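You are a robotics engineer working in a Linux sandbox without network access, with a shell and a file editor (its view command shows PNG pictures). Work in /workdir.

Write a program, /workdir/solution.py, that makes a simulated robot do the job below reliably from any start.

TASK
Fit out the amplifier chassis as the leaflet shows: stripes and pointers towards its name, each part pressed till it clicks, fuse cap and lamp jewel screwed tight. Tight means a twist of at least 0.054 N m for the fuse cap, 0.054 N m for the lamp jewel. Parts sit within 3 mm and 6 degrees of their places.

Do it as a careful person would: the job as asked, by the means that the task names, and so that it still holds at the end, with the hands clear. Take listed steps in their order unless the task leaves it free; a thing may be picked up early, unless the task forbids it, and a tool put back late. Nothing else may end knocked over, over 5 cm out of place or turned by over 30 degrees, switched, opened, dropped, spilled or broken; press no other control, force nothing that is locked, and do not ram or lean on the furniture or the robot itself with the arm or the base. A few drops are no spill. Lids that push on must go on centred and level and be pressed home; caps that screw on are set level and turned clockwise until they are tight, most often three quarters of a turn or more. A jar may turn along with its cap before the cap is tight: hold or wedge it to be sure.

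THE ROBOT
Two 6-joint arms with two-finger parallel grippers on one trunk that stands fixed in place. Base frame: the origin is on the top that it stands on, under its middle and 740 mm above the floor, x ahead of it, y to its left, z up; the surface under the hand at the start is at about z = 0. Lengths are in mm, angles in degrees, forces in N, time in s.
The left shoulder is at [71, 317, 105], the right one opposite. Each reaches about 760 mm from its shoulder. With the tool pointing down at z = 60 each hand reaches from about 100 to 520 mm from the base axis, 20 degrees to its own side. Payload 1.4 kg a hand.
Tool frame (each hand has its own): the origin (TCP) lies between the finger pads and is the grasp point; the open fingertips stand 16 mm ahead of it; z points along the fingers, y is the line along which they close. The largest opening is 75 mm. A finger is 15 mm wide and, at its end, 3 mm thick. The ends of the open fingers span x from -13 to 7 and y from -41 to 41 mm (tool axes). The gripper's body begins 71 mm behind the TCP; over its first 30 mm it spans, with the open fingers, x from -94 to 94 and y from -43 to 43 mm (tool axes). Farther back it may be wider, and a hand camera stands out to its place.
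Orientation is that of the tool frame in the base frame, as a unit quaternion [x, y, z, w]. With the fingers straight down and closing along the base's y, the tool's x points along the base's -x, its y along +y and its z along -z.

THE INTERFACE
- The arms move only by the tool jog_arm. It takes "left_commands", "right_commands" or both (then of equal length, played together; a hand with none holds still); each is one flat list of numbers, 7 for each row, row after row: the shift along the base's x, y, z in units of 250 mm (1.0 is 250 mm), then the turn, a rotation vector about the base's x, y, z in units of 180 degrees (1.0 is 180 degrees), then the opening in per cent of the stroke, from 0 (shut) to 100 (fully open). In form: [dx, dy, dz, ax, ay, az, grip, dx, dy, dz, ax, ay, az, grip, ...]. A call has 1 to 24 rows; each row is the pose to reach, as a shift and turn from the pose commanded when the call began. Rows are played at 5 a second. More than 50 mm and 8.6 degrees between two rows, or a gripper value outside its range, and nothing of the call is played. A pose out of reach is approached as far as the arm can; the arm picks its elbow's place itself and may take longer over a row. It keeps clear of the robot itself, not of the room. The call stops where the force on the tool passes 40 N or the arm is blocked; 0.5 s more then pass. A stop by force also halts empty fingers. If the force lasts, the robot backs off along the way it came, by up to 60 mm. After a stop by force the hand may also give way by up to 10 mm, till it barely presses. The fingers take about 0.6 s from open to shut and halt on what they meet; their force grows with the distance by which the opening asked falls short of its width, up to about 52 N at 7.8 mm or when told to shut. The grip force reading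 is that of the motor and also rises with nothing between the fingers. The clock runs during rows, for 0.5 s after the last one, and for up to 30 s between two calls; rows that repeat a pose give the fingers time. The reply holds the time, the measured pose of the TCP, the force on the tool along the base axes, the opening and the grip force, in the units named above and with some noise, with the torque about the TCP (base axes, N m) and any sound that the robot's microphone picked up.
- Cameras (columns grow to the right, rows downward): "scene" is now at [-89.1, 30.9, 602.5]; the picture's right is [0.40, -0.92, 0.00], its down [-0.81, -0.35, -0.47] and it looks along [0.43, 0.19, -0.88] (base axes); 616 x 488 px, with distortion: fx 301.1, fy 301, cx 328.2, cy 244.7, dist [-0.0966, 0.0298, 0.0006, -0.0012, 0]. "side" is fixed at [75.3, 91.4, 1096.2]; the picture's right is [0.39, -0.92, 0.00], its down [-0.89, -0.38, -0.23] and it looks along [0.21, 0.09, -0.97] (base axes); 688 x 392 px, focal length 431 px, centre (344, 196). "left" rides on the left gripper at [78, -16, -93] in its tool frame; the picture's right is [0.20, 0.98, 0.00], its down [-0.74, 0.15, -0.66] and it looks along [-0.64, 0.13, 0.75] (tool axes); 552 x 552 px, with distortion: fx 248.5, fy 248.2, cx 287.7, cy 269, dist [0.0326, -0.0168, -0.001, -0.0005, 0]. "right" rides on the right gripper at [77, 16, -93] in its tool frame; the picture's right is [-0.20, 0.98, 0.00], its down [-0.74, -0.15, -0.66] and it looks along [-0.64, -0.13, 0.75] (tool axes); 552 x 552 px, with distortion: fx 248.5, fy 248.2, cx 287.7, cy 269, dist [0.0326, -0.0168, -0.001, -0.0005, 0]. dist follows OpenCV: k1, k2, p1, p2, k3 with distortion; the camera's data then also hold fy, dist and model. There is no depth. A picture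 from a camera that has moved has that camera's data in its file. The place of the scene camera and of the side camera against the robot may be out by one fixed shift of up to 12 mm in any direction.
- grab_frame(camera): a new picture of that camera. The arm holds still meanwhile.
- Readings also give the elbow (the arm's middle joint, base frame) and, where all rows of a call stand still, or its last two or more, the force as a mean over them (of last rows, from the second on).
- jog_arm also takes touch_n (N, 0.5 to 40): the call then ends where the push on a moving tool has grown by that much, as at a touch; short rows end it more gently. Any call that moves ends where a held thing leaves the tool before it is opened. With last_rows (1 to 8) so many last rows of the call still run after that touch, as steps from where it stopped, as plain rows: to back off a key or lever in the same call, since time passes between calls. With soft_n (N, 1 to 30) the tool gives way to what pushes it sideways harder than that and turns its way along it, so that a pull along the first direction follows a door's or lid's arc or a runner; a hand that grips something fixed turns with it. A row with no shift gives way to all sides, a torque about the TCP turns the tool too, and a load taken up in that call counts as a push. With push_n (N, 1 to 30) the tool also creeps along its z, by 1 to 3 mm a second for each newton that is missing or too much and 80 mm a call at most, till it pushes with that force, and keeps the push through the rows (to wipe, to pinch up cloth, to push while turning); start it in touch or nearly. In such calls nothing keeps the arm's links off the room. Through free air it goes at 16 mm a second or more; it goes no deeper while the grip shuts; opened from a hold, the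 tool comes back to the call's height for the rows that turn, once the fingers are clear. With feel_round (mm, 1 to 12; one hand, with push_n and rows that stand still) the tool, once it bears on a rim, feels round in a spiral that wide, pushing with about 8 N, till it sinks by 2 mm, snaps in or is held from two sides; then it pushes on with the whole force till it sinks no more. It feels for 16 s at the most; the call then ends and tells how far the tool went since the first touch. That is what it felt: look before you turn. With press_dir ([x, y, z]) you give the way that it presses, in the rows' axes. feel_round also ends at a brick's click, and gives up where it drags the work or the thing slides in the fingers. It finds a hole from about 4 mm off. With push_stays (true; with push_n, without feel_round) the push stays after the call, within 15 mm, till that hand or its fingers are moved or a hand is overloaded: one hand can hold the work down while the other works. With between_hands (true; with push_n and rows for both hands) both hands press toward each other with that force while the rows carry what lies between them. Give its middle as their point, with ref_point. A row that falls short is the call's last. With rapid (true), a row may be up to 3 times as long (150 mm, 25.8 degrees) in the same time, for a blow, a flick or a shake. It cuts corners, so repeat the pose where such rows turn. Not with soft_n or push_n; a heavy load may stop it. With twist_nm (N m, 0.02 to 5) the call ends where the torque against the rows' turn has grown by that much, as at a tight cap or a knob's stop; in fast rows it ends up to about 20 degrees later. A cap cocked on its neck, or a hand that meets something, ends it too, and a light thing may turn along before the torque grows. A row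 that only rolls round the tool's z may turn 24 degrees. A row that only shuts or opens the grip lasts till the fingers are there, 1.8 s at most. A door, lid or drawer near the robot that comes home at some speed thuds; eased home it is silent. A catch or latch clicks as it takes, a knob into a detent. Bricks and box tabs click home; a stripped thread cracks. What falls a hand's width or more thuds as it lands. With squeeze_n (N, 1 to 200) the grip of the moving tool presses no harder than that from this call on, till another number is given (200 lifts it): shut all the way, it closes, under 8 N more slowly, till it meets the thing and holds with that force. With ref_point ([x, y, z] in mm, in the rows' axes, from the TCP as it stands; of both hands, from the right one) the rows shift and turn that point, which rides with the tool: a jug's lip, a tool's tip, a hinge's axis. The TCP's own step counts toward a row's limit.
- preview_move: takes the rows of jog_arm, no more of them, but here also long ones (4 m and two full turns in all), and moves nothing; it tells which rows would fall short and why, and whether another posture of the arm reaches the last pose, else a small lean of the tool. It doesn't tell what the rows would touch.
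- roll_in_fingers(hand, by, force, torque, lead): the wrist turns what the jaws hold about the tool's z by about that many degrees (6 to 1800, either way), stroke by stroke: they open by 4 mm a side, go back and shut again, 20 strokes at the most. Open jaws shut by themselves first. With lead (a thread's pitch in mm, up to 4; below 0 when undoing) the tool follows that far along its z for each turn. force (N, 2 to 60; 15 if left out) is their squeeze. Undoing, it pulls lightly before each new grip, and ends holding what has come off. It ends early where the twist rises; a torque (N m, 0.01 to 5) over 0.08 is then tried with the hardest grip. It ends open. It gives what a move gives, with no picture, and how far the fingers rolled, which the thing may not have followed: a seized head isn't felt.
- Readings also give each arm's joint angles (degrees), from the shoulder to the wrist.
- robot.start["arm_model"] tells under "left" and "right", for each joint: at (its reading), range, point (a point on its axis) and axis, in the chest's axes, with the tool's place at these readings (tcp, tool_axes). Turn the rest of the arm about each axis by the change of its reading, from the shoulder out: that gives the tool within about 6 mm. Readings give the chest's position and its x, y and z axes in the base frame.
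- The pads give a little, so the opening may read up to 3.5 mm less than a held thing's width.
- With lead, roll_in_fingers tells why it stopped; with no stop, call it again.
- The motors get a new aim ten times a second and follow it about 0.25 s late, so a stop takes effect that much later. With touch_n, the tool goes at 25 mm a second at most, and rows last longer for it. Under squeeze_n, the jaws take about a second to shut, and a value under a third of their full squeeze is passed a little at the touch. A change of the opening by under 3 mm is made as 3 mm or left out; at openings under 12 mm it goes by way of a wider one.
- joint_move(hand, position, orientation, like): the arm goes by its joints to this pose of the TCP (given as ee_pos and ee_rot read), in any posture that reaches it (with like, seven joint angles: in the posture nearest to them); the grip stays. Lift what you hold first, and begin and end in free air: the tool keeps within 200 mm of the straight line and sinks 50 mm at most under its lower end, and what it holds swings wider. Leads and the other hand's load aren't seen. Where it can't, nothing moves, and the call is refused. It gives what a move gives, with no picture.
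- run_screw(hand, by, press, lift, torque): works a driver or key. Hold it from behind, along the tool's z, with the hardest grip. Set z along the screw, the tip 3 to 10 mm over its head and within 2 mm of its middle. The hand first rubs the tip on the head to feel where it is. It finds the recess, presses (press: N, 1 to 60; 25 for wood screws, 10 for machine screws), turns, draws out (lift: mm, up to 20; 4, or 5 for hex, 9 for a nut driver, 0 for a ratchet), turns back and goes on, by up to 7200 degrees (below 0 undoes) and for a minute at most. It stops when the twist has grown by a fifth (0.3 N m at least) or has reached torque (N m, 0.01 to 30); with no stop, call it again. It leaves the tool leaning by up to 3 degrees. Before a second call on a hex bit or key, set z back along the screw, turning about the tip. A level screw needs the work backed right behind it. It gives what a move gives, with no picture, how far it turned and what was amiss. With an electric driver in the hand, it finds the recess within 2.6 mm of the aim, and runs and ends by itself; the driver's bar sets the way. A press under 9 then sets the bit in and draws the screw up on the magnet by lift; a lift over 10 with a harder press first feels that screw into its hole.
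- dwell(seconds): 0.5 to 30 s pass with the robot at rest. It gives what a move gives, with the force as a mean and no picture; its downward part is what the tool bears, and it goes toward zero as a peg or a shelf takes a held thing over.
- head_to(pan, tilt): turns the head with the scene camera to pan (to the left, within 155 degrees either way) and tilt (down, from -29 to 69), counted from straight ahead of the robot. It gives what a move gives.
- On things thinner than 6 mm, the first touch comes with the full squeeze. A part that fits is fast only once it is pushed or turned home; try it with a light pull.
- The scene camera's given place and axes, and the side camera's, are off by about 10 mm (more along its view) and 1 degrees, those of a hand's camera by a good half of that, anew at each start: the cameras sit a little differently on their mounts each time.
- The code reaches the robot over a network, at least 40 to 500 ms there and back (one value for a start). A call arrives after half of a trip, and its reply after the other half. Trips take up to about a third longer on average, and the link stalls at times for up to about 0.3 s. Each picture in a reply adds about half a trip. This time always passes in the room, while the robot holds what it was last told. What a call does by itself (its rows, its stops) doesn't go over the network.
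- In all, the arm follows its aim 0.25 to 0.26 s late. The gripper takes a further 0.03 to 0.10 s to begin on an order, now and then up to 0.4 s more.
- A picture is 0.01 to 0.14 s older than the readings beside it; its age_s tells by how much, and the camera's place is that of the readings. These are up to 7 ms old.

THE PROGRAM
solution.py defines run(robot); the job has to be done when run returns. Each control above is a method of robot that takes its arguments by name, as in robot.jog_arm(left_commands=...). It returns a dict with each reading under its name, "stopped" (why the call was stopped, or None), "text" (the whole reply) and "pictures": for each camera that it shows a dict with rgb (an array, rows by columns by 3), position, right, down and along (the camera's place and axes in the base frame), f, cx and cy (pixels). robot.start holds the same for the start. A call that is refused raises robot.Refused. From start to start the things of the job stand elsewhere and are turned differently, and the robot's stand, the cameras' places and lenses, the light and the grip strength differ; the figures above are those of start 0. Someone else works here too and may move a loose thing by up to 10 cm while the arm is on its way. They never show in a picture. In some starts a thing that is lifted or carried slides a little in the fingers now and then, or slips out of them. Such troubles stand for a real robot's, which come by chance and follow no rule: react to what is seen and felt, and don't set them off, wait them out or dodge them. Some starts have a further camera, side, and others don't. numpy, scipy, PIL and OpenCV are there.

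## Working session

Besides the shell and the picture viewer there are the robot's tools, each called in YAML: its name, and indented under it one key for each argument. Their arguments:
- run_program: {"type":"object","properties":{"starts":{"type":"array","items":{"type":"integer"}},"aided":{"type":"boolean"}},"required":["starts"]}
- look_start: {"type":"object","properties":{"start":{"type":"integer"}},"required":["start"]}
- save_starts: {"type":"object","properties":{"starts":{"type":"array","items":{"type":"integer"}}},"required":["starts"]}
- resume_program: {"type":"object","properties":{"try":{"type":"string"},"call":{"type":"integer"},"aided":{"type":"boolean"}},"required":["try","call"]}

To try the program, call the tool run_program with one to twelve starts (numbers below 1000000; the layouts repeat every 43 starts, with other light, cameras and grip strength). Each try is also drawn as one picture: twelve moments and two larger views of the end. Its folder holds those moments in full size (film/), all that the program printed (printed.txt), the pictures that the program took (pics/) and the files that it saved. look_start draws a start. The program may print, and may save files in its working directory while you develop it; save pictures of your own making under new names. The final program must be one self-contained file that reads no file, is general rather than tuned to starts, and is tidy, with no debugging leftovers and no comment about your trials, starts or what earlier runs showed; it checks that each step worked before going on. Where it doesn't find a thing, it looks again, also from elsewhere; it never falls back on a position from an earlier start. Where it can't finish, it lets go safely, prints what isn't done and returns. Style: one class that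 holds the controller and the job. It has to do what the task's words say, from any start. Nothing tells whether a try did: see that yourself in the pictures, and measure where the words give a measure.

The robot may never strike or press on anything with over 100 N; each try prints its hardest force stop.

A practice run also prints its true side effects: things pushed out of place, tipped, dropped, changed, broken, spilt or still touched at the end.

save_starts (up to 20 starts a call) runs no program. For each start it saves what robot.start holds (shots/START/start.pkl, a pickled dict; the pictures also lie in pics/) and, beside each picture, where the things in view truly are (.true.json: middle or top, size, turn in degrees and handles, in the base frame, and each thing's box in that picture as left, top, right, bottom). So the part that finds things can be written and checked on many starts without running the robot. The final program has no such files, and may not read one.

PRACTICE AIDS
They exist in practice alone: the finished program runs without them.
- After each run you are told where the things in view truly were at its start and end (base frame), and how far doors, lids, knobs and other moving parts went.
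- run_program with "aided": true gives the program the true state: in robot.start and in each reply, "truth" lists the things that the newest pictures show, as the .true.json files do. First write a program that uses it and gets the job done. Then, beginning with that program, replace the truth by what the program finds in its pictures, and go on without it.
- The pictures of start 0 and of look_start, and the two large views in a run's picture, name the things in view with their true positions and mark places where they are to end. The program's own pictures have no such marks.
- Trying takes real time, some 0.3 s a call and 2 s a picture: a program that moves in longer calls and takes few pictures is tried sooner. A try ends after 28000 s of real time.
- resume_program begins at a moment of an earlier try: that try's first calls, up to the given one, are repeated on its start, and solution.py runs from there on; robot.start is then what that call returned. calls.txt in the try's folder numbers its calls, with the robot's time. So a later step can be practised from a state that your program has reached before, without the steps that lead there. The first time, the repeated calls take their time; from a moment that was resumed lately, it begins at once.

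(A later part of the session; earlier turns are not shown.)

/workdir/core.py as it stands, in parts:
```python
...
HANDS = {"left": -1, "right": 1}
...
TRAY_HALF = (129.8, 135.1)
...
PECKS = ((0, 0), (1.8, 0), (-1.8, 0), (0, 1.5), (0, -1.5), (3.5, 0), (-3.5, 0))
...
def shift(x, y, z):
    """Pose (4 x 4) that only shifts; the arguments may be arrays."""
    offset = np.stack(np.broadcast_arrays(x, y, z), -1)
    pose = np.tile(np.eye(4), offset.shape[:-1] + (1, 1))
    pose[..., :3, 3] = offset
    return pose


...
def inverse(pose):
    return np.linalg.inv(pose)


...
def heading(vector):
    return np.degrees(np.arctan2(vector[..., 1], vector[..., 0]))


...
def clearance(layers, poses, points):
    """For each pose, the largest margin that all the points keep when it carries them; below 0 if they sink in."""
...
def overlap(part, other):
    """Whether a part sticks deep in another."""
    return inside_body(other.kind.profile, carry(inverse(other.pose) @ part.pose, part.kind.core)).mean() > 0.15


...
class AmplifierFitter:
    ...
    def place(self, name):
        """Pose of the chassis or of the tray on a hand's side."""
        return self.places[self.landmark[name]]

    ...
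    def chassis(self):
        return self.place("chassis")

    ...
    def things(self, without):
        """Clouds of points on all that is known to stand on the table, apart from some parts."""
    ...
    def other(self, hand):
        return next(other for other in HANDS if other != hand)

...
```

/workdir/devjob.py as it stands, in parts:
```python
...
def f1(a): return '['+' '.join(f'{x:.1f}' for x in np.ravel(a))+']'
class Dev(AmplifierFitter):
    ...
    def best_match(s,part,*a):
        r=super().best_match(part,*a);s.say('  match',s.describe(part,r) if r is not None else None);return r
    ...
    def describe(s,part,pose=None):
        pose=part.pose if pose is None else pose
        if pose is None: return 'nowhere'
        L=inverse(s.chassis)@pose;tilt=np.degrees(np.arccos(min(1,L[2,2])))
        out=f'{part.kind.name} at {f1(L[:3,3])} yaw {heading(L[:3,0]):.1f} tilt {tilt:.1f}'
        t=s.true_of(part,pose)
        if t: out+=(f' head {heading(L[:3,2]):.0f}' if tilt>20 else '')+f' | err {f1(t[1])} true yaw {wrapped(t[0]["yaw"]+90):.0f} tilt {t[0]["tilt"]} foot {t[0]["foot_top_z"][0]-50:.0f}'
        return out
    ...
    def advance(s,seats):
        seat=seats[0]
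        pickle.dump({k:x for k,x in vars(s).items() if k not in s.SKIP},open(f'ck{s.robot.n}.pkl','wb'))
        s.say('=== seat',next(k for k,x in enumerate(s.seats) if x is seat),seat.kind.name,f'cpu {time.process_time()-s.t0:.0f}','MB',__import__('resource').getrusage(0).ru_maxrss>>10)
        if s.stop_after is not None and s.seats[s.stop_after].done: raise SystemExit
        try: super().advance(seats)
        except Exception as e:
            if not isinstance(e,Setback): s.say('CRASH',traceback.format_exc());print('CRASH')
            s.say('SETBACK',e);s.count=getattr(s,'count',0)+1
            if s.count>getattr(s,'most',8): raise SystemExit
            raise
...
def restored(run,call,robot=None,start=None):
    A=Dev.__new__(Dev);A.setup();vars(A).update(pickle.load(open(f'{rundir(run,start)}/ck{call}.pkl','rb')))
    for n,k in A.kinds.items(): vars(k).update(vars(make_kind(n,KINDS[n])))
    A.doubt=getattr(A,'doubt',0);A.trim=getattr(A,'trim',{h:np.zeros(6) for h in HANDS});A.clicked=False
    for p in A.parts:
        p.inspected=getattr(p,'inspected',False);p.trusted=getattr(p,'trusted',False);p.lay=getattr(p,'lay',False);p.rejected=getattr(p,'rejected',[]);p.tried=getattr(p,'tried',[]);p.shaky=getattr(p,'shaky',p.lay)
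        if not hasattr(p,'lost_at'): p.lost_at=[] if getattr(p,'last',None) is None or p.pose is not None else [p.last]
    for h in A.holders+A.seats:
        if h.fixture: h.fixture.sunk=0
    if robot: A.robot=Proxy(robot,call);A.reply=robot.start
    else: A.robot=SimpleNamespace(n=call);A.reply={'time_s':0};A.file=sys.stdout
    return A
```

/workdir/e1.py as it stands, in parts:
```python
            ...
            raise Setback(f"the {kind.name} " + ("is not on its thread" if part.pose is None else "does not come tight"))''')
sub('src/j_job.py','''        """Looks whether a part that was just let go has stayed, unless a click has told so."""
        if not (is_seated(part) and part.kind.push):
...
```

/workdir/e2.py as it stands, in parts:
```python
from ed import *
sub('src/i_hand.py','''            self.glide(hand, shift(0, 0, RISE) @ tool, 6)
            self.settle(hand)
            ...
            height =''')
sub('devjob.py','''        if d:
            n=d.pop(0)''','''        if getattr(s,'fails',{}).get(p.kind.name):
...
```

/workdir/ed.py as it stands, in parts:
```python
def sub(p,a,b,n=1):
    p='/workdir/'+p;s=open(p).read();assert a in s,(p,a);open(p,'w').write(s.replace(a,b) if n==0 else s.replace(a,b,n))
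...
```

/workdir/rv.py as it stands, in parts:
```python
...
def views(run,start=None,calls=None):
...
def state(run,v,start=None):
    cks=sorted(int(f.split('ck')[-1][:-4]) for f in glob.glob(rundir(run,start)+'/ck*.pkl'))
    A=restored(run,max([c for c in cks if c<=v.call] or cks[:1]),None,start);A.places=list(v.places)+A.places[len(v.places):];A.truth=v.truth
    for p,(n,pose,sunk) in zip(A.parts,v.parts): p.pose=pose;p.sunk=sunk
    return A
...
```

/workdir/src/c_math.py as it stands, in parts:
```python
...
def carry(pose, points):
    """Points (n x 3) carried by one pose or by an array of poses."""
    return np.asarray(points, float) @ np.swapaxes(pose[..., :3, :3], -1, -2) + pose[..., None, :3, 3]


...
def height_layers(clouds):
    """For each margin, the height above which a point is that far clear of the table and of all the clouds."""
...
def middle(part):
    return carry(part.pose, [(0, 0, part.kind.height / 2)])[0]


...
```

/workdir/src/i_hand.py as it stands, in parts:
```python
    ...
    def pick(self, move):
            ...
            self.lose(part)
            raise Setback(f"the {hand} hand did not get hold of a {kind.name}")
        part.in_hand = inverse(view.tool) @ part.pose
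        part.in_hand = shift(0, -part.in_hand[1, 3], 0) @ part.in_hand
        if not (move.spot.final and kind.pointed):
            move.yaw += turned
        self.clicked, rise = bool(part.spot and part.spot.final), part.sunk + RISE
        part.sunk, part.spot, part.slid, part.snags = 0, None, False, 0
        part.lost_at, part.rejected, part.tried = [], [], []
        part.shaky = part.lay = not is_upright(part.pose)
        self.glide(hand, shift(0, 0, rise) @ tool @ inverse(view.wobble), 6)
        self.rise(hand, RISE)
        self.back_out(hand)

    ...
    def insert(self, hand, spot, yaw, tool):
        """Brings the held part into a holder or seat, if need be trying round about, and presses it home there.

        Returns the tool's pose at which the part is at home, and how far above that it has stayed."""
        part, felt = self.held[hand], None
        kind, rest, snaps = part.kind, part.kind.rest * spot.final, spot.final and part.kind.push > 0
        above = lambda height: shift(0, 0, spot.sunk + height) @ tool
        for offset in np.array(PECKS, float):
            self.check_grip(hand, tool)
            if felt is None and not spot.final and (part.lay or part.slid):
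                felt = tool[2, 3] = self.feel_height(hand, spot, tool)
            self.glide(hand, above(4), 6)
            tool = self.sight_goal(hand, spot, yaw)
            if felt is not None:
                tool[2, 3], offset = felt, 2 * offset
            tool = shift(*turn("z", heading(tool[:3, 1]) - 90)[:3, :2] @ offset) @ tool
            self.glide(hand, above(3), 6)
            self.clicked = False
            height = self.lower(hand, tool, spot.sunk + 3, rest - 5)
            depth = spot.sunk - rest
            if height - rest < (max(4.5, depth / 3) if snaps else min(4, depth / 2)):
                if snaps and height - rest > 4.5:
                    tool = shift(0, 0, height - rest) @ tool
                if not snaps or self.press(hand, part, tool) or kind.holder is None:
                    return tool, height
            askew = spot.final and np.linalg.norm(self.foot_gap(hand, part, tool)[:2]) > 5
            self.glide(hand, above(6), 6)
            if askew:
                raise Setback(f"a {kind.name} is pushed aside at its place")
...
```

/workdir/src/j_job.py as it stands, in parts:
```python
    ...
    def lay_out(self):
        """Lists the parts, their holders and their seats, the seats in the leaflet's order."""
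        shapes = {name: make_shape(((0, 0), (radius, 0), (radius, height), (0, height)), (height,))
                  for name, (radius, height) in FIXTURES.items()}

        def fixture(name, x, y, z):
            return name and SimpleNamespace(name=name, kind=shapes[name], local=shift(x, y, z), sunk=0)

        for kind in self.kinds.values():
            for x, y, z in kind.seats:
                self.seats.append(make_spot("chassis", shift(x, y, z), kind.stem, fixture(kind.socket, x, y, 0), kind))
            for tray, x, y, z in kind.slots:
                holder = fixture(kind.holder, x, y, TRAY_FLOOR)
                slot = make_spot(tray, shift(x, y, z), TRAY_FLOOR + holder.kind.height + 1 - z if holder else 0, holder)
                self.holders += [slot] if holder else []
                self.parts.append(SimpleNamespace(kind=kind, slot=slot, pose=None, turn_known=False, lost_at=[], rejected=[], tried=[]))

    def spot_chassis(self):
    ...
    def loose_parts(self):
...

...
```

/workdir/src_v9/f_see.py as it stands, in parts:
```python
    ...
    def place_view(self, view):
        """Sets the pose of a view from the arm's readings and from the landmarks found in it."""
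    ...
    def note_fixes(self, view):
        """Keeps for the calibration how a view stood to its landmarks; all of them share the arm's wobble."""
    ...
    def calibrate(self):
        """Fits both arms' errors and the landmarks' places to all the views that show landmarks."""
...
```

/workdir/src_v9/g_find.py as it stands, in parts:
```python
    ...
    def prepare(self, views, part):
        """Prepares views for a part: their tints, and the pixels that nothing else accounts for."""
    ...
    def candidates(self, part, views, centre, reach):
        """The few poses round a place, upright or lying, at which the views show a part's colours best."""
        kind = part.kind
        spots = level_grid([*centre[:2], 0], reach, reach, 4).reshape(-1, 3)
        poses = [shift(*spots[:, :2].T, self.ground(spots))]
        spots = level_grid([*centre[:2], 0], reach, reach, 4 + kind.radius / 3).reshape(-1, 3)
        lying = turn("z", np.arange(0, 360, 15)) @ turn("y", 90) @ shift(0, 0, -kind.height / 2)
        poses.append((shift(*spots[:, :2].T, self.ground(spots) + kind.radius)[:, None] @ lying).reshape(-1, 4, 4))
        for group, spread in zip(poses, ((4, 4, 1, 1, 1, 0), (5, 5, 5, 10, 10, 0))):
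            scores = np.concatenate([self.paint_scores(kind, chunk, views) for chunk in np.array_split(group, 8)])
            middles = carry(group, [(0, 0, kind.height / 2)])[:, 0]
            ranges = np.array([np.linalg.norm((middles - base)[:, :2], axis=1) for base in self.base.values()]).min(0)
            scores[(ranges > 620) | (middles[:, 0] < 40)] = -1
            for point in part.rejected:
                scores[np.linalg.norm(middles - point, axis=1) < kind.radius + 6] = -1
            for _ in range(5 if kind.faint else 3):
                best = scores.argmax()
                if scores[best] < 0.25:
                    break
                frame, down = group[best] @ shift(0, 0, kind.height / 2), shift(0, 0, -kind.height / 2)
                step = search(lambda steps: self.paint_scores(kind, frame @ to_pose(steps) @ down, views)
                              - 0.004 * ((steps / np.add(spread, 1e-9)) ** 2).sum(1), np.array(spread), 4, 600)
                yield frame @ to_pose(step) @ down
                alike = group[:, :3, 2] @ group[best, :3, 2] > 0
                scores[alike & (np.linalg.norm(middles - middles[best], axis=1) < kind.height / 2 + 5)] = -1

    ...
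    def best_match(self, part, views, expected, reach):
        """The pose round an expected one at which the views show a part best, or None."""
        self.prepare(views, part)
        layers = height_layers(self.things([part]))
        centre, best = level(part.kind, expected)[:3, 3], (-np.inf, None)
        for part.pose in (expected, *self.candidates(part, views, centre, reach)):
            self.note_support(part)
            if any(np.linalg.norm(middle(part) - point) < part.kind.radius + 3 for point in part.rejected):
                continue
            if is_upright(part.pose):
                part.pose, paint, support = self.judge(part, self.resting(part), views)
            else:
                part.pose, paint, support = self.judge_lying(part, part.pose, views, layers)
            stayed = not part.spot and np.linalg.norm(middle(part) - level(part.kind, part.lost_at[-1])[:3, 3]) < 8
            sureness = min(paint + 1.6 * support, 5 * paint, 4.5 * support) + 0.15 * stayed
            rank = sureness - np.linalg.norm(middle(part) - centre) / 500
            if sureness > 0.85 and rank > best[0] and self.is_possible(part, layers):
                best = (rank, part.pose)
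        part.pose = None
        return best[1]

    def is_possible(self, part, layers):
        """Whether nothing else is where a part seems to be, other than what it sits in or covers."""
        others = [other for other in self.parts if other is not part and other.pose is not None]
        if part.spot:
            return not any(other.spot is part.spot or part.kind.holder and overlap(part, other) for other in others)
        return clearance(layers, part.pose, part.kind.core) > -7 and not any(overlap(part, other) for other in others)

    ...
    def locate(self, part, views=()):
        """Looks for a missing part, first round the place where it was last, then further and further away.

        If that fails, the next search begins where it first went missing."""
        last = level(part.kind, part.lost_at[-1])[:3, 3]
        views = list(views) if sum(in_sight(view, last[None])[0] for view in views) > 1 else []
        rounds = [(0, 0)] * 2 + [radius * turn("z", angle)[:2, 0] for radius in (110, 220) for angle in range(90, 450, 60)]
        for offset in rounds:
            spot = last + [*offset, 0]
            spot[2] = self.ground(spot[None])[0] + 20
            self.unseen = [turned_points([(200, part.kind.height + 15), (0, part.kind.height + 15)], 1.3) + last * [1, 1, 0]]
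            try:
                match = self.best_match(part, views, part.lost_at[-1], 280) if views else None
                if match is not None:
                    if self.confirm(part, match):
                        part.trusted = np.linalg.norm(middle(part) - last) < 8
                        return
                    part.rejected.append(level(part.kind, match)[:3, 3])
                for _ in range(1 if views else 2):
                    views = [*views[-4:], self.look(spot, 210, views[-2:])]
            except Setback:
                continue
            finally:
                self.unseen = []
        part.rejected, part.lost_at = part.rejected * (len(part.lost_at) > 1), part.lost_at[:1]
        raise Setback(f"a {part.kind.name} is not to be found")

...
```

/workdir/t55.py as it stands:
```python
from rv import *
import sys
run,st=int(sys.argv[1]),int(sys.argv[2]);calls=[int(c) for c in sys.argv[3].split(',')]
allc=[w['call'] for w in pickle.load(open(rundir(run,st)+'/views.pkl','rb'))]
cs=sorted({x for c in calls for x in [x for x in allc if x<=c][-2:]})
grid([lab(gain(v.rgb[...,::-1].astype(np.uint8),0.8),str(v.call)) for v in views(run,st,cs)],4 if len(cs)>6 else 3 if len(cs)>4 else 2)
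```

```bash
cd /workdir; W=175 ./lg.sh '068_start1000$' | grep -v -e stroke -e "gap \[" | awk '$1>=404 && $1<=600' | cut -d' ' -f2,4- | head -50; python3 t55.py 68 1000 413,421,429,437,445,453; grep -n "def set_landmark" -B1 -A16 src/f_see.py
```

```text
404 opening 31.8
404 PUT [5.3 243 -43] yaw 10
409 settle [-1.6 0.1 -2.4] [-0.6 -0.2 -1.3] [0.4 1.3 0.8] q [-55.5 -7 126.1 26.7 38.3 -50.8]
410 held cap at [5.8 244.5 -7.1] yaw 7.9 | err [0.8 -0.5 -0.1] T -161 tilt 1 foot -8 sup 0.52 0.47 apart 0.9 marks 0
410 holder 0.19 left
412 lower [5.4 2.1 12.7] F [-0.9 0.1 3.2]
413 felt 1.4
416 held cap at [5.6 242.8 -26] yaw 8.1 | err [1.6 -2.2 0] T -160 tilt 1 foot -27 sup 0.37 0.33 apart 0.8 marks 0
416 holder 0.25 left
418 lower [1.7 0.2 -0.9] F [-0.6 -1.1 1]
423 m True 0.55 0.32 cap at [6.1 243.6 -43] yaw 95 | err [0.1 -0.4 0] T -161 tilt 0 foot -43 marks 0
423 === seat 1 cap cpu 129 MB 431
427 m True 0.57 0.66 cap at [6.2 243.1 -43.1] yaw -178 | err [0.2 -0.8 -0.1] T -161 tilt 0 foot -43 marks 0
431 m True 0.49 0.63 cap at [6 243.3 -43] yaw -161.3 | err [0 -0.8 0] T -161 tilt 0 foot -43 known marks 0
431 plan cap [6 243.3 -43] left cost 9.3 tilt 10 az -80 h 64 yaw 0 final 0.2s
431 PICK left cap at [6 243.3 -43] yaw -161.3 | err [0 -0.8 0] T -161 tilt 0 foot -43
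436 m True 0.55 0.53 cap at [6 243.5 -43.2] yaw -161.3 | err [0.1 -0.6 -0.2] T -161 tilt 0 foot -43 known marks 0
440 m True 0.48 0.44 cap at [6 243.6 -43.1] yaw -161.3 | err [0 -0.4 -0.1] T -161 tilt 0 foot -43 known marks 0
443 opening 31.5
443 PUT [72 31 0] yaw 0
444 ! stopped in row 8 (left hand): the held thing left the tool; the commanded pose is now the md one
444 SETBACK the left arm was stopped: stopped in row 8 (left hand): the held thing left the tool; the commanded pose is now the md one
444 === seat 1 cap cpu 133 MB 431
444 LOCATE cap [20.6 207.2 68.2]
452 match None
457 match None
462 match None
466 match None
470 match None
475 match None
480 match None
485 match cap at [2.9 47.9 0] yaw 0.2 | err [-68.8 79.2 0] T 0 tilt 0 foot 0
493 match None
497 match None
501 match None
505 match None
509 match None
513 match None
518 SETBACK a cap is not to be found
518 === seat 1 cap cpu 277 MB 432
518 LOCATE cap [20.7 207.2 68.2]
526 match None
530 match None
535 match None
539 match None
543 match None
547 match None
552 match None
556 match None
560 match None
256-
257:    def set_landmark(self, name, pose):
258-        """Sets where the chassis or a tray is thought to be; earlier views no longer bear on it, as it may have moved."""
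259-        self.landmark[name] = len(self.places)
260-        self.places.append(pose)
261-
262-    def find_chassis(self, view):
263-        """How well a picture of the scene camera shows the chassis, and the chassis' rough pose in it."""
264-        pitch = 3.0
265-        grid = level_grid((330, 0, CHASSIS_TOP + 14), 330, 720, pitch)
266-        ground = np.log(sample(view.rgb, project(view, grid)).min(2) + 20)
267-        ground -= cv2.GaussianBlur(ground, (0, 0), 8)
268-        plan = level_grid(0, 114, 150, pitch)
269-        window = np.ones(plan.shape[:2], np.float32)
270-        contrast = np.sqrt(cv2.matchTemplate(ground ** 2, window, cv2.TM_CCORR) + 0.01 * window.size)
271-        best = (-1, None)
272-        for yaw in range(-44, 45, 2):
273-            local = carry(turn("z", -yaw), plan)
```

View /workdir/v/a.png

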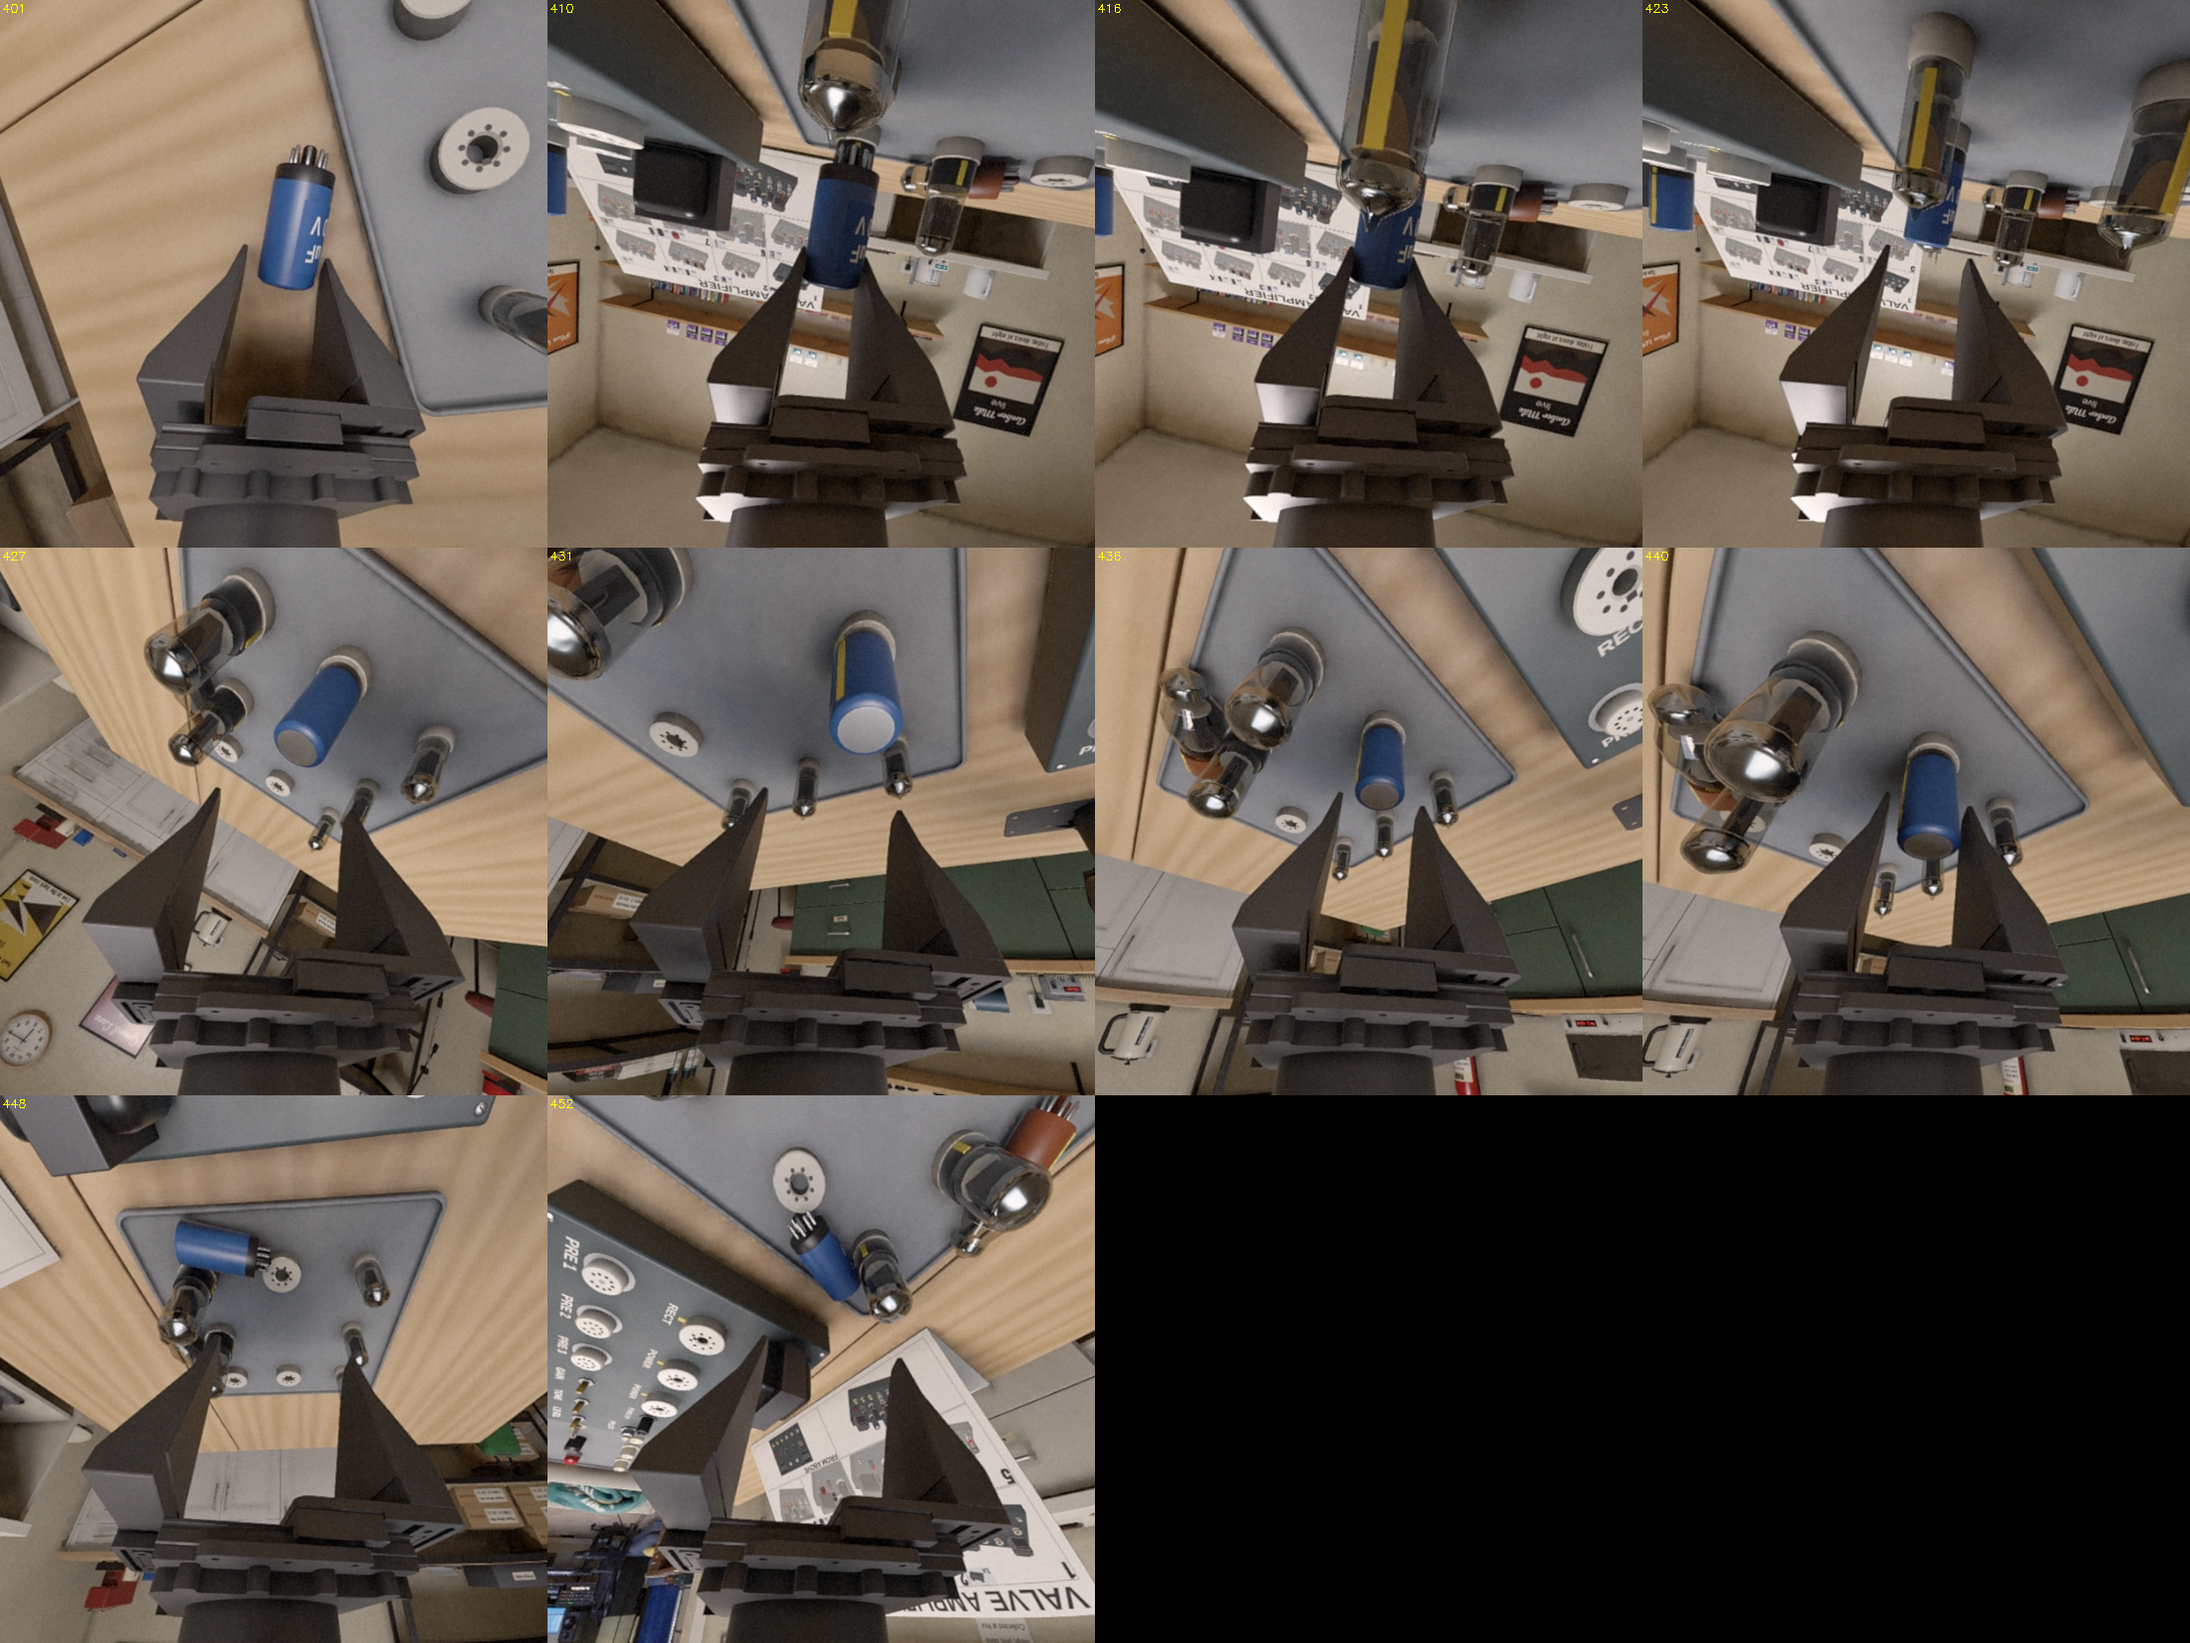

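```bash
cd /workdir; sed -n '/def steady_view/,/def set_landmark/p' src/f_see.py; grep -n "    def " src/f_see.py; cat > t69.py <<'E'
from rv import *
vs=views(68,1000,[448,452]);A=state(68,vs[-1],1000)
p=[p for p in A.parts if p.pose is None][0]
print('tray',f1((inverse(A.chassis)@A.place('left'))[:3,3]),heading((inverse(A.chassis)@A.place('left'))[:3,0]))
for q in A.parts[:8]: print(A.describe(q))
ip=A.is_possible
def poss(part,layers):
    r=ip(part,layers);print(r,A.describe(part),clearance(layers,part.pose,part.kind.core),[overlap(part,o) for o in A.parts[:8] if o is not part]);return r
A.is_possible=poss
p.lost_at=p.lost_at or [A.chassis@shift(20,207,68)]
A.best_match(p,vs,p.lost_at[-1],280)
print(__import__('resource').getrusage(0).ru_maxrss>>10)
E
time python3 t69.py
```

```text
    def steady_view(self, hand):
        """A view from the resting hand, placed exactly by the chassis and the trays where it shows them."""
        view = self.hand_view(hand)
        self.anchor(view)
        return view

    def grey_level(self, view):
        """The colour that the trays' grey has in a view, as its exposure changes from picture to picture."""
        def shown(name, half_x, half_y, height):
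            points = carry(self.place(name), level_grid((0, 0, height), half_x, half_y, 10).reshape(-1, 3))
            return sample(view.rgb, project(view, points[in_sight(view, points) & ~self.behind_chassis(view, points)])) + 1

        floors = np.vstack([shown(side, 110, 110, TRAY_FLOOR) for side in HANDS])
        greys = self.greys[view.hand]
        if len(floors) > 50:
            greys.append(np.median(floors, 0))
        usual = np.median(greys, 0) if greys else np.full(3, 110.0)
        levels = np.concatenate([floors[:, 1], shown("chassis", 100, 140, 0.5)[:, 1] / CHASSIS_SHADE])
        return (usual * (np.median(levels) / usual[1] if len(levels) > 30 else 1)).astype(np.float32)

    def anchor(self, view):
        """Finds the landmarks in a view and improves the calibration by them."""
        known = sum(fix.hand == view.hand for fix in self.fixes)
        spread = np.repeat([(14, 3), (6, 1.2), (4, 0.8), (3, 0.6), (2, 0.4)][min(known, 4)], 3)
        if known < 4:
            self.sight_chassis(view, spread)
        self.fix_by_marks(view, spread, 4.0)
        self.fix_by_marks(view, spread, 2.0)
        if known or view.fixes:
            for side in HANDS:
                self.fix_by_tray(view, side, spread)
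        if view.fixes:
            self.note_fixes(view)
            self.calibrate()
        self.place_view(view)

    def anchor_again(self, views):
        """Goes over earlier views once more, now that the calibration tells closely where their landmarks are."""
        spread = np.repeat((2, 0.4), 3)
        self.fixes = [fix for fix in self.fixes if not any(fix.joints is view.joints for view in views)]
        for view in views:
            view.fixes = {}
            self.place_view(view)
            self.fix_by_marks(view, spread, 4.0)
            self.fix_by_marks(view, spread, 2.0)
            for side in HANDS:
                self.fix_by_tray(view, side, spread)
            if view.fixes:
                self.note_fixes(view)
        self.calibrate()
        for view in views:
            self.place_view(view)

    def place_view(self, view):
        """Sets the pose of a view from the arm's readings and from the landmarks found in it."""
        tool, mount = self.true_tool(view.hand, view.joints), self.camera_mount(view.hand)
        information, pull = np.diag(WOBBLE ** -2.0), np.zeros(6)
        for index, (seen, known) in view.fixes.items():
            information = information + known
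            pull += known @ to_step(inverse(tool) @ self.places[index] @ seen @ inverse(mount))
        view.wobble = to_pose(np.linalg.solve(information, pull))
        view.tool = tool @ view.wobble
        view.pose = view.tool @ mount

    def finger_lines(self, hand, opening):
        for outline, side in zip(FINGER_OUTLINES, (HANDS[hand], -HANDS[hand])):
            yield side, (outline + [0, opening / 2, 0]) * [1, side, 1]

    def mask_gripper(self, view):
        """Marks the pixels that the gripper leaves free."""
        shapes = [[(x, y, z) for x in (8, -62) for y in (-65, 65) for z in (-63, -130)]]
        for side, line in self.finger_lines(view.hand, view.opening):
            root = (FINGER_ROOT + [0, view.opening / 2, 0]) * [1, side, 1]
            shapes += [line[1:6], np.vstack([line[:2], line[5:], root])]
        for corners in shapes:
            pixels = np.round(project(view, carry(view.tool, corners))).astype(np.int32)
            cv2.fillConvexPoly(view.free, cv2.convexHull(pixels), 0)
        view.free = cv2.erode(view.free, np.ones((5, 5)), borderValue=0)

    def fit_fingers(self, view):
        """Finds from the open fingers' outline how the camera truly sits on the hand."""
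        points, tangents = [], []
        for side, line in self.finger_lines(view.hand, view.opening):
            for a, b in zip(line, line[1:]):
                count = max(3, int(np.linalg.norm(b - a) / 2))
                points += list(a + (b - a) * (np.arange(count)[:, None] + 0.5) / count)
                tangents += [unit(b - a) * side] * count
        nominal = view.pose @ inverse(self.mount[view.hand])
        step, information, support = fit_outline(
            lambda step: [(view, nominal @ to_pose(step), np.array(points), np.array(tangents), np.ones(len(points)))],
            CALIBRATION_SPREAD[6:12], (30, 12, 4, 2.5))
        if support > 0.5:
            self.finger_fix[view.hand] = step, np.linalg.cholesky(information + 1e-6 * np.eye(6)).T
            self.calibration[view.hand][6:12] = step
            self.place_view(view)

    def mark_scores(self, view, reach):
        """For each mark in sight: its place and how well the picture matches it at shifts of up to a reach."""
        for (_, place, width, height), (picture, mask) in zip(MARKS, self.mark_pictures):
            area = carry(self.chassis, level_grid(place, height / 2 + 1.5, width / 2 + 1, 3).reshape(-1, 3))
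            if not in_sight(view, area).all():
                continue
            half_x, half_y = (np.array(picture.shape) // 2 + round(reach / MARK_PITCH)) * MARK_PITCH
            patch = sample(view.grey, project(view, carry(self.chassis, level_grid(place, half_x, half_y, MARK_PITCH))))
            scores = cv2.matchTemplate(patch, picture, cv2.TM_CCOEFF_NORMED, mask=mask)
            yield np.array(place, float), np.nan_to_num(scores, posinf=0, neginf=0).clip(-1, 1)

    def sight_chassis(self, view, spread):
        """Turns and shifts a view roughly to where it must be to show the marks as it does."""
        reach = round(3 * spread[0] + 12 * spread[3])
        found = list(self.mark_scores(view, reach))
        if len(found) < 5:
            return
        places = np.array([place for place, _ in found])
        tables = [cv2.GaussianBlur(cv2.dilate(scores.clip(0.3) ** 2, np.ones((5, 5))), (0, 0), 2) for _, scores in found]
        eye = inverse(self.chassis) @ view.pose

        def score(steps):
            rays = carry(eye @ inverse(to_pose(steps)) @ inverse(eye), places) - eye[:3, 3]
            gaps = eye[:3, 3] + rays * ((places[:, 2] - eye[2, 3]) / rays[..., 2])[..., None] - places
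            cells = (reach - gaps[..., 1::-1]) / MARK_PITCH
            return sum(sample(table, cells[:, k]) for k, table in enumerate(tables))

        view.pose = view.pose @ to_pose(search(score, spread, 8, 12000))
        view.tool = view.pose @ inverse(self.camera_mount(view.hand))

    def fix_by_marks(self, view, spread, reach):
        """Places a view exactly by the names and sockets of the chassis."""
        places, pixels = [], []
        for place, scores in self.mark_scores(view, reach):
            row, column = np.unravel_index(scores.argmax(), scores.shape)
            if scores[row, column] > 0.7 and 0 < row < len(scores) - 1 and 0 < column < len(scores) - 1:
                cell = np.array([row + peak_offset(*scores[row - 1:row + 2, column]),
                                 column + peak_offset(*scores[row, column - 1:column + 2])])
                places.append(place)
                pixels.append(project(view, carry(self.chassis, [place + [*(reach - cell * MARK_PITCH), 0]]))[0])
        view.marks = 0
        view.fixes.pop(self.landmark["chassis"], None)
        if len(places) < 2:
            return self.place_view(view)
        points, start, mount = carry(self.chassis, places), view.tool, self.camera_mount(view.hand)

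        def misses(step):
            view.tool = start @ to_pose(step)
            view.pose = view.tool @ mount
            return (project(view, points) - pixels).ravel() / 0.15

        step = np.zeros(6)
        for scale in (30, 10, 4, 2, 2):
            gaps = misses(step)
            slopes = np.array([misses(step + 0.01 * e) - gaps for e in np.eye(6)]).T / 0.01
            weights = np.repeat(1 / (1 + (gaps.reshape(-1, 2) ** 2).sum(1) / scale ** 2), 2)
            information = slopes.T * weights @ slopes
            step -= np.linalg.solve(information + np.diag(spread ** -2.0), slopes.T @ (weights * gaps) + step / spread ** 2)
        view.marks = int((np.linalg.norm(misses(step).reshape(-1, 2), axis=1) < 4).sum())
        if view.marks >= (2 if spread[0] <= 2 else 5):
            view.fixes[self.landmark["chassis"]] = inverse(self.chassis) @ view.pose, information
        else:
            self.place_view(view)

    def fix_by_tray(self, view, side, spread):
        """Finds where a view stands to a tray by the tray's grey edge against the wood."""
        index = self.landmark[side]
        sightings = sum(index in fix.indices for fix in self.fixes)
        spread = spread + np.repeat((0, 0) if sightings > 1 else (4, 0.5), 3)
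        in_tool = inverse(view.tool) @ self.places[index]
        points, tangents = tray_outline(carry(inverse(self.places[index]), view.pose[None, :3, 3])[0])
        placed = carry(self.places[index], points)
        shown = in_sight(view, placed) & ~self.behind_chassis(view, placed)
        shown &= np.linalg.norm(placed - view.pose[:3, 3], axis=1) < 450
        if shown.sum() < 45:
            return
        red, _, blue = cv2.split(cv2.GaussianBlur(view.rgb / view.grey_level, (0, 0), 0.6))
        greyest = cv2.erode(np.log((red + 0.1) / (blue + 0.1)), np.ones((9, 9)))[..., None]
        warmth = SimpleNamespace(**vars(view))
        warmth.gradients = [slope * (greyest < 0.17) for slope in gradients(160 * (red - blue))]
        points, tangents = carry(in_tool, points[shown]), tangents[shown] @ in_tool[:3, :3].T
        step, information, support = fit_outline(
            lambda step: [(warmth, view.tool @ to_pose(step), points, tangents, -np.ones(len(points)))],
            spread, (6 * spread[0], 6, 3, 2.5))
        if support > 0.56:
            view.fixes[index] = inverse(view.tool @ to_pose(step) @ in_tool) @ view.pose, information * 0.5

    def behind_chassis(self, view, points):
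        line = carry(inverse(self.chassis), np.linspace(points, view.pose[:3, 3], 60)[1:])
        return np.any([(line > (x0, y0, -99)).all(-1) & (line < (x1, y1, top)).all(-1)
                       for x0, x1, y0, y1, top in FURNITURE], (0, 1))

    def note_fixes(self, view):
        """Keeps for the calibration how a view stood to its landmarks; all of them share the arm's wobble."""
        indices = (list(view.fixes) * 3)[:3]
        blocks = [view.fixes[index][1] * (k < len(view.fixes)) for k, index in enumerate(indices)]
        stacked = np.vstack(blocks)
        information = block_diag(*blocks) - stacked @ np.linalg.solve(sum(blocks) + np.diag(WOBBLE ** -2.0), stacked.T)
        values, vectors = np.linalg.eigh(information)
        self.fixes.append(SimpleNamespace(
            hand=view.hand, joints=view.joints, indices=indices, seen=[view.fixes[index][0] for index in indices],
            root=(vectors * np.sqrt(values.clip(0))).T))

    def calibrate(self):
        """Fits both arms' errors and the landmarks' places to all the views that show landmarks."""
        start = np.array(self.places)
        fixes = {hand: [np.array([getattr(fix, key) for fix in self.fixes if fix.hand == hand])
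                        for key in ("joints", "indices", "seen", "root")] for hand in HANDS}
        size = 2 * len(CALIBRATION_MEAN)

        def misses(x):
            moves = x[size:].reshape(-1, 3)
            places = start @ shift(moves[:, 0], moves[:, 1], 0) @ turn("z", moves[:, 2])
            self.places = list(places)
            rows = [(moves / [30, 30, 4]).ravel()]
            for hand, calibration in zip(HANDS, x[:size].reshape(2, -1)):
                self.calibration[hand] = calibration.copy()
                rows.append((calibration - CALIBRATION_MEAN) / CALIBRATION_SPREAD)
                if hand in self.finger_fix:
                    step, root = self.finger_fix[hand]
                    rows.append(root @ (calibration[6:12] - step))
                joints, indices, seen, roots = fixes[hand]
                if len(joints):
                    tools = places[indices] @ seen @ inverse(self.camera_mount(hand))
                    gaps = small_step(inverse(self.true_tool(hand, joints))[:, None] @ tools)
                    rows.append(np.einsum("nij,nj->ni", roots, gaps.reshape(-1, 18)).ravel())
            return np.concatenate(rows)

        guess = np.concatenate([*self.calibration.values(), np.zeros(3 * len(start))])
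        return misses(least_squares(misses, guess, loss="soft_l1", f_scale=2.0, max_nfev=8, ftol=1e-3, x_scale="jac").x)

    def set_landmark(self, name, pose):
4:    def make_view(self, picture):
14:    def grab(self, camera):
17:    def hand_view(self, hand):
30:    def steady_view(self, hand):
36:    def grey_level(self, view):
38:        def shown(name, half_x, half_y, height):
50:    def anchor(self, view):
66:    def anchor_again(self, views):
83:    def place_view(self, view):
94:    def finger_lines(self, hand, opening):
98:    def mask_gripper(self, view):
109:    def fit_fingers(self, view):
126:    def mark_scores(self, view, reach):
137:    def sight_chassis(self, view, spread):
147:        def score(steps):
156:    def fix_by_marks(self, view, spread, reach):
172:        def misses(step):
190:    def fix_by_tray(self, view, side, spread):
213:    def behind_chassis(self, view, points):
218:    def note_fixes(self, view):
229:    def calibrate(self):
236:        def misses(x):
257:    def set_landmark(self, name, pose):
262:    def find_chassis(self, view):
tray [8.6 322.8 -50.0] -1.812447350573822
filter capacitor at [72.1 -31.0 0.0] yaw -0.0 tilt 0.0 | err [0.1 -0.0 0.0] true yaw 0 tilt 0 foot 0
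nowhere
power valve at [76.8 229.9 -42.9] yaw -11.9 tilt 0.1 | err [-6.2 -10.1 0.1] true yaw -7 tilt 0 foot -43
power valve at [76.7 309.7 -43.0] yaw -6.0 tilt 0.2 | err [-8.5 -9.3 0.0] true yaw -8 tilt 0 foot -43
rectifier valve at [88.1 368.4 -30.1] yaw -66.9 tilt 85.9 head -67 | err [-9.8 -9.6 0.4] true yaw -72 tilt 86 foot -57
preamp valve at [-77.2 229.7 -40.8] yaw 15.1 tilt 0.1 | err [-6.3 -15.2 0.2] true yaw 6 tilt 0 foot -41
preamp valve at [-77.2 309.7 -41.0] yaw 15.1 tilt 0.0 | err [-9.2 -15.2 0.0] true yaw -13 tilt 0 foot -41
preamp valve at [-77.3 389.9 -41.0] yaw 30.1 tilt 0.0 | err [-11.3 -15.1 0.0] true yaw 7 tilt 0 foot -41
False filter capacitor at [11.7 225.7 -28.8] yaw 162.7 tilt 90.2 head -17 | err [-1.9 -0.0 0.0] true yaw 163 tilt 90 foot -50 -75.34963989257812 [np.False_, np.False_, np.False_, np.False_, np.False_, np.False_, np.False_]
 444     0s   match None
241
real	0m4.309s
user	0m7.549s
sys	0m0.196s
```

```bash
cd /workdir; cat > e3.py <<'E'
from ed import *
sub('src/f_see.py','''            self.note_fixes(view)
            self.calibrate()
        self.place_view(view)
''','''            trays = {side: self.place(side) for side in HANDS}
            self.note_fixes(view)
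            self.calibrate()
            self.follow_trays(trays)
        self.place_view(view)

    def follow_trays(self, before):
        """Moves the parts that rest on the trays as the trays have moved."""
        for part, (side, tray) in product(self.parts, before.items()):
            if part.pose is not None and (np.abs(carry(inverse(tray), [middle(part)])[0, :2]) < TRAY_HALF).all():
                part.pose = self.place(side) @ inverse(tray) @ part.pose
''')
sub('src/g_find.py','''        """The pose round an expected one at which the views show a part best, or None."""
        self.prepare(views, part)
        layers = height_layers(self.things([part]))
''','''        """The pose round an expected one at which the views show a part best, or None.

        Once a search for it has failed, loose parts of other kinds may have been pushed out of its way."""
        self.prepare(views, part)
        ignored = [other for other in self.loose_parts() if other is part or part.missed and other.kind is not part.kind]
        layers = height_layers(self.things([part, *ignored]))
''')
sub('src/g_find.py','other is part or part.missed and other.kind is not part.kind','part.missed and other.kind is not part.kind')
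sub('src/g_find.py','self.is_possible(part, layers):','self.is_possible(part, layers, ignored):')
sub('src/g_find.py','''    def is_possible(self, part, layers):''','''    def is_possible(self, part, layers, ignored):''')
sub('src/g_find.py','''        others = [other for other in self.parts if other is not part and other.pose is not None]
        if part.spot:''','''        others = [other for other in self.parts if other.pose is not None and all(other is not one for one in (part, *ignored))]
        if part.spot:''')
sub('src/g_find.py','''        part.rejected, part.lost_at = part.rejected * (len(part.lost_at) > 1), part.lost_at[:1]
''','''        part.rejected, part.lost_at, part.missed = part.rejected * (len(part.lost_at) > 1), part.lost_at[:1], True
''')
sub('src/i_hand.py','part.lost_at, part.rejected, part.tried = [], [], []','part.lost_at, part.rejected, part.tried, part.missed = [], [], [], False')
sub('src/j_job.py','''                self.parts.append(SimpleNamespace(kind=kind, slot=slot, pose=None, turn_known=False, lost_at=[], rejected=[], tried=[]))''',
'''                self.parts.append(SimpleNamespace(
                    kind=kind, slot=slot, pose=None, turn_known=False, lost_at=[], rejected=[], tried=[], missed=False))''')
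sub('src/i_hand.py','''        Returns the tool's pose at which the part is at home, and how far above that it has stayed."""''',
'''        A part that sticks halfway in a holder at a second try is left to slide in by itself.
        Returns the tool's pose at which the part is at home, and how far above that it has stayed."""''')
sub('src/i_hand.py','for offset in np.array(PECKS, float):','for attempt, offset in enumerate(np.array(PECKS if spot.final else PECKS[:1] + PECKS[:5], float)):')
sub('src/i_hand.py','''            if height - rest < (max(4.5, depth / 3) if snaps else min(4, depth / 2)):''',
'''            slack = 6.5 if attempt and not spot.final else 4
            if height - rest < (max(4.5, depth / 3) if snaps else min(slack, 0.52 * depth)):''')
sub('src/g_find.py','np.array_split(group, 8)','np.array_split(group, 32)')
sub('devjob.py',"p.inspected=getattr(p,'inspected',False);","p.inspected=getattr(p,'inspected',False);p.missed=getattr(p,'missed',False);")
sub('devjob.py',"s.count=getattr(s,'count',0)+1","s.count=getattr(s,'count',0)+1+4*('to be found' in str(e))")
E
python3 e3.py; python3 build.py; sed -i 's/def poss(part,layers):/def poss(part,layers,ig):/; s/r=ip(part,layers)/r=ip(part,layers,ig)/; s/^A.best_match(p/p.missed=True;A.best_match(p/' t69.py; time python3 t69.py | tail -3; grep -n "def hand_view" -A12 src/f_see.py;  grep -n "def make_view" -A10 src/f_see.py; grep -n "^def tints" -A22 src/c_math.py
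```

```text
True filter capacitor at [11.7 225.7 -28.8] yaw 162.7 tilt 90.2 head -17 | err [-1.9 -0.0 0.0] true yaw 163 tilt 90 foot -50 4.0 [np.False_, np.False_, np.False_, np.False_, np.False_, np.False_, np.False_]
 444     0s   match filter capacitor at [11.7 225.7 -28.8] yaw 162.7 tilt 90.2 head -17 | err [-1.9 -0.0 0.0] true yaw 163 tilt 90 foot -50
209
17:    def hand_view(self, hand):
18-        """A picture from a hand's camera, placed by the arm's readings and calibration."""
19-        view = self.grab(hand)
20-        self.mount.setdefault(hand, inverse(self.read[hand]) @ view.pose)
21-        self.read[hand] = view.pose @ inverse(self.mount[hand])
22-        view.hand, view.joints, view.opening = hand, self.joints(hand), self.reply[hand + "_opening"]
23-        self.place_view(view)
24-        if hand not in self.finger_fix and self.held[hand] is None:
25-            self.fit_fingers(view)
26-        self.mask_gripper(view)
27-        view.grey_level = self.grey_level(view)
28-        return view
29-
4:    def make_view(self, picture):
5-        axes = Rotation.from_matrix(np.array([picture["right"], picture["down"], picture["along"]]).T)
6-        pose = shift(*picture["position"])
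7-        pose[:3, :3] = axes.as_matrix()
8-        rgb = np.asarray(picture["rgb"], np.float32)
9-        return SimpleNamespace(
10-            pose=pose, rgb=rgb, grey=rgb.mean(2), gradients=gradients(rgb), free=np.ones(rgb.shape[:2], np.float32),
11-            focal=np.array([picture["f"], picture.get("fy", picture["f"])]), fixes={}, marks=0,
12-            centre=np.array([picture["cx"], picture["cy"]]), dist=picture.get("dist", np.zeros(5)))
13-
14-    def grab(self, camera):
91:def tints(rgb):
92-    """How well each pixel shows each of the TINTS; its colour is given in units of the trays' grey."""
93-    red, green, blue = cv2.split(np.log(cv2.GaussianBlur(rgb, (0, 0), 1.0) + 0.03))
94-    ramp = lambda value, none, full: np.clip((value - none) / (full - none), 0, 1)
95-    reddish, bluish = ramp(red - green, 0.35, 0.6), ramp(blue - red, 0.25, 0.5)
96-    plain = (1 - reddish) * (1 - bluish)
97-    cream = ramp(green - blue, 0.04, 0.1) * ramp(red - green, 0.16, 0.11) * ramp(green, -0.6, -0.35)
98-    yellow = ramp(green - blue, 0.4, 0.7) * ramp(red - green, 0.4, 0.25)
99-    dark, smoky = ramp(green, -0.4, -0.85) * plain, ramp(green, -0.08, -0.35) * plain
100-    shades = np.log(cv2.GaussianBlur(rgb.mean(2), (0, 0), 0.6) + 0.1)
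101-    down, right = np.gradient(shades)
102-    a, b, c = (cv2.GaussianBlur(square, (0, 0), 2.0) for square in (right * right, right * down, down * down))
103-    glinting = ramp(np.sqrt(((a + c) / 2 - np.hypot((a - c) / 2, b)).clip(0)), 0.015, 0.065)
104-    streaked = ramp(np.sqrt(a + c), 0.012, 0.05)
105-    return np.array([dark, smoky, bluish, reddish, cream, yellow, glinting, streaked], np.float16)
106-
107-
108-def in_sight(view, points):
109-    return sample(view.free, project(view, points)) > 0.99
110-
111-
112-def pixel_slopes(view, frame, points):
113-    """How the pixels of points move (n x 2 x 6) as their frame takes a small step."""
real	0m4.552s
user	0m7.874s
sys	0m0.180s
```

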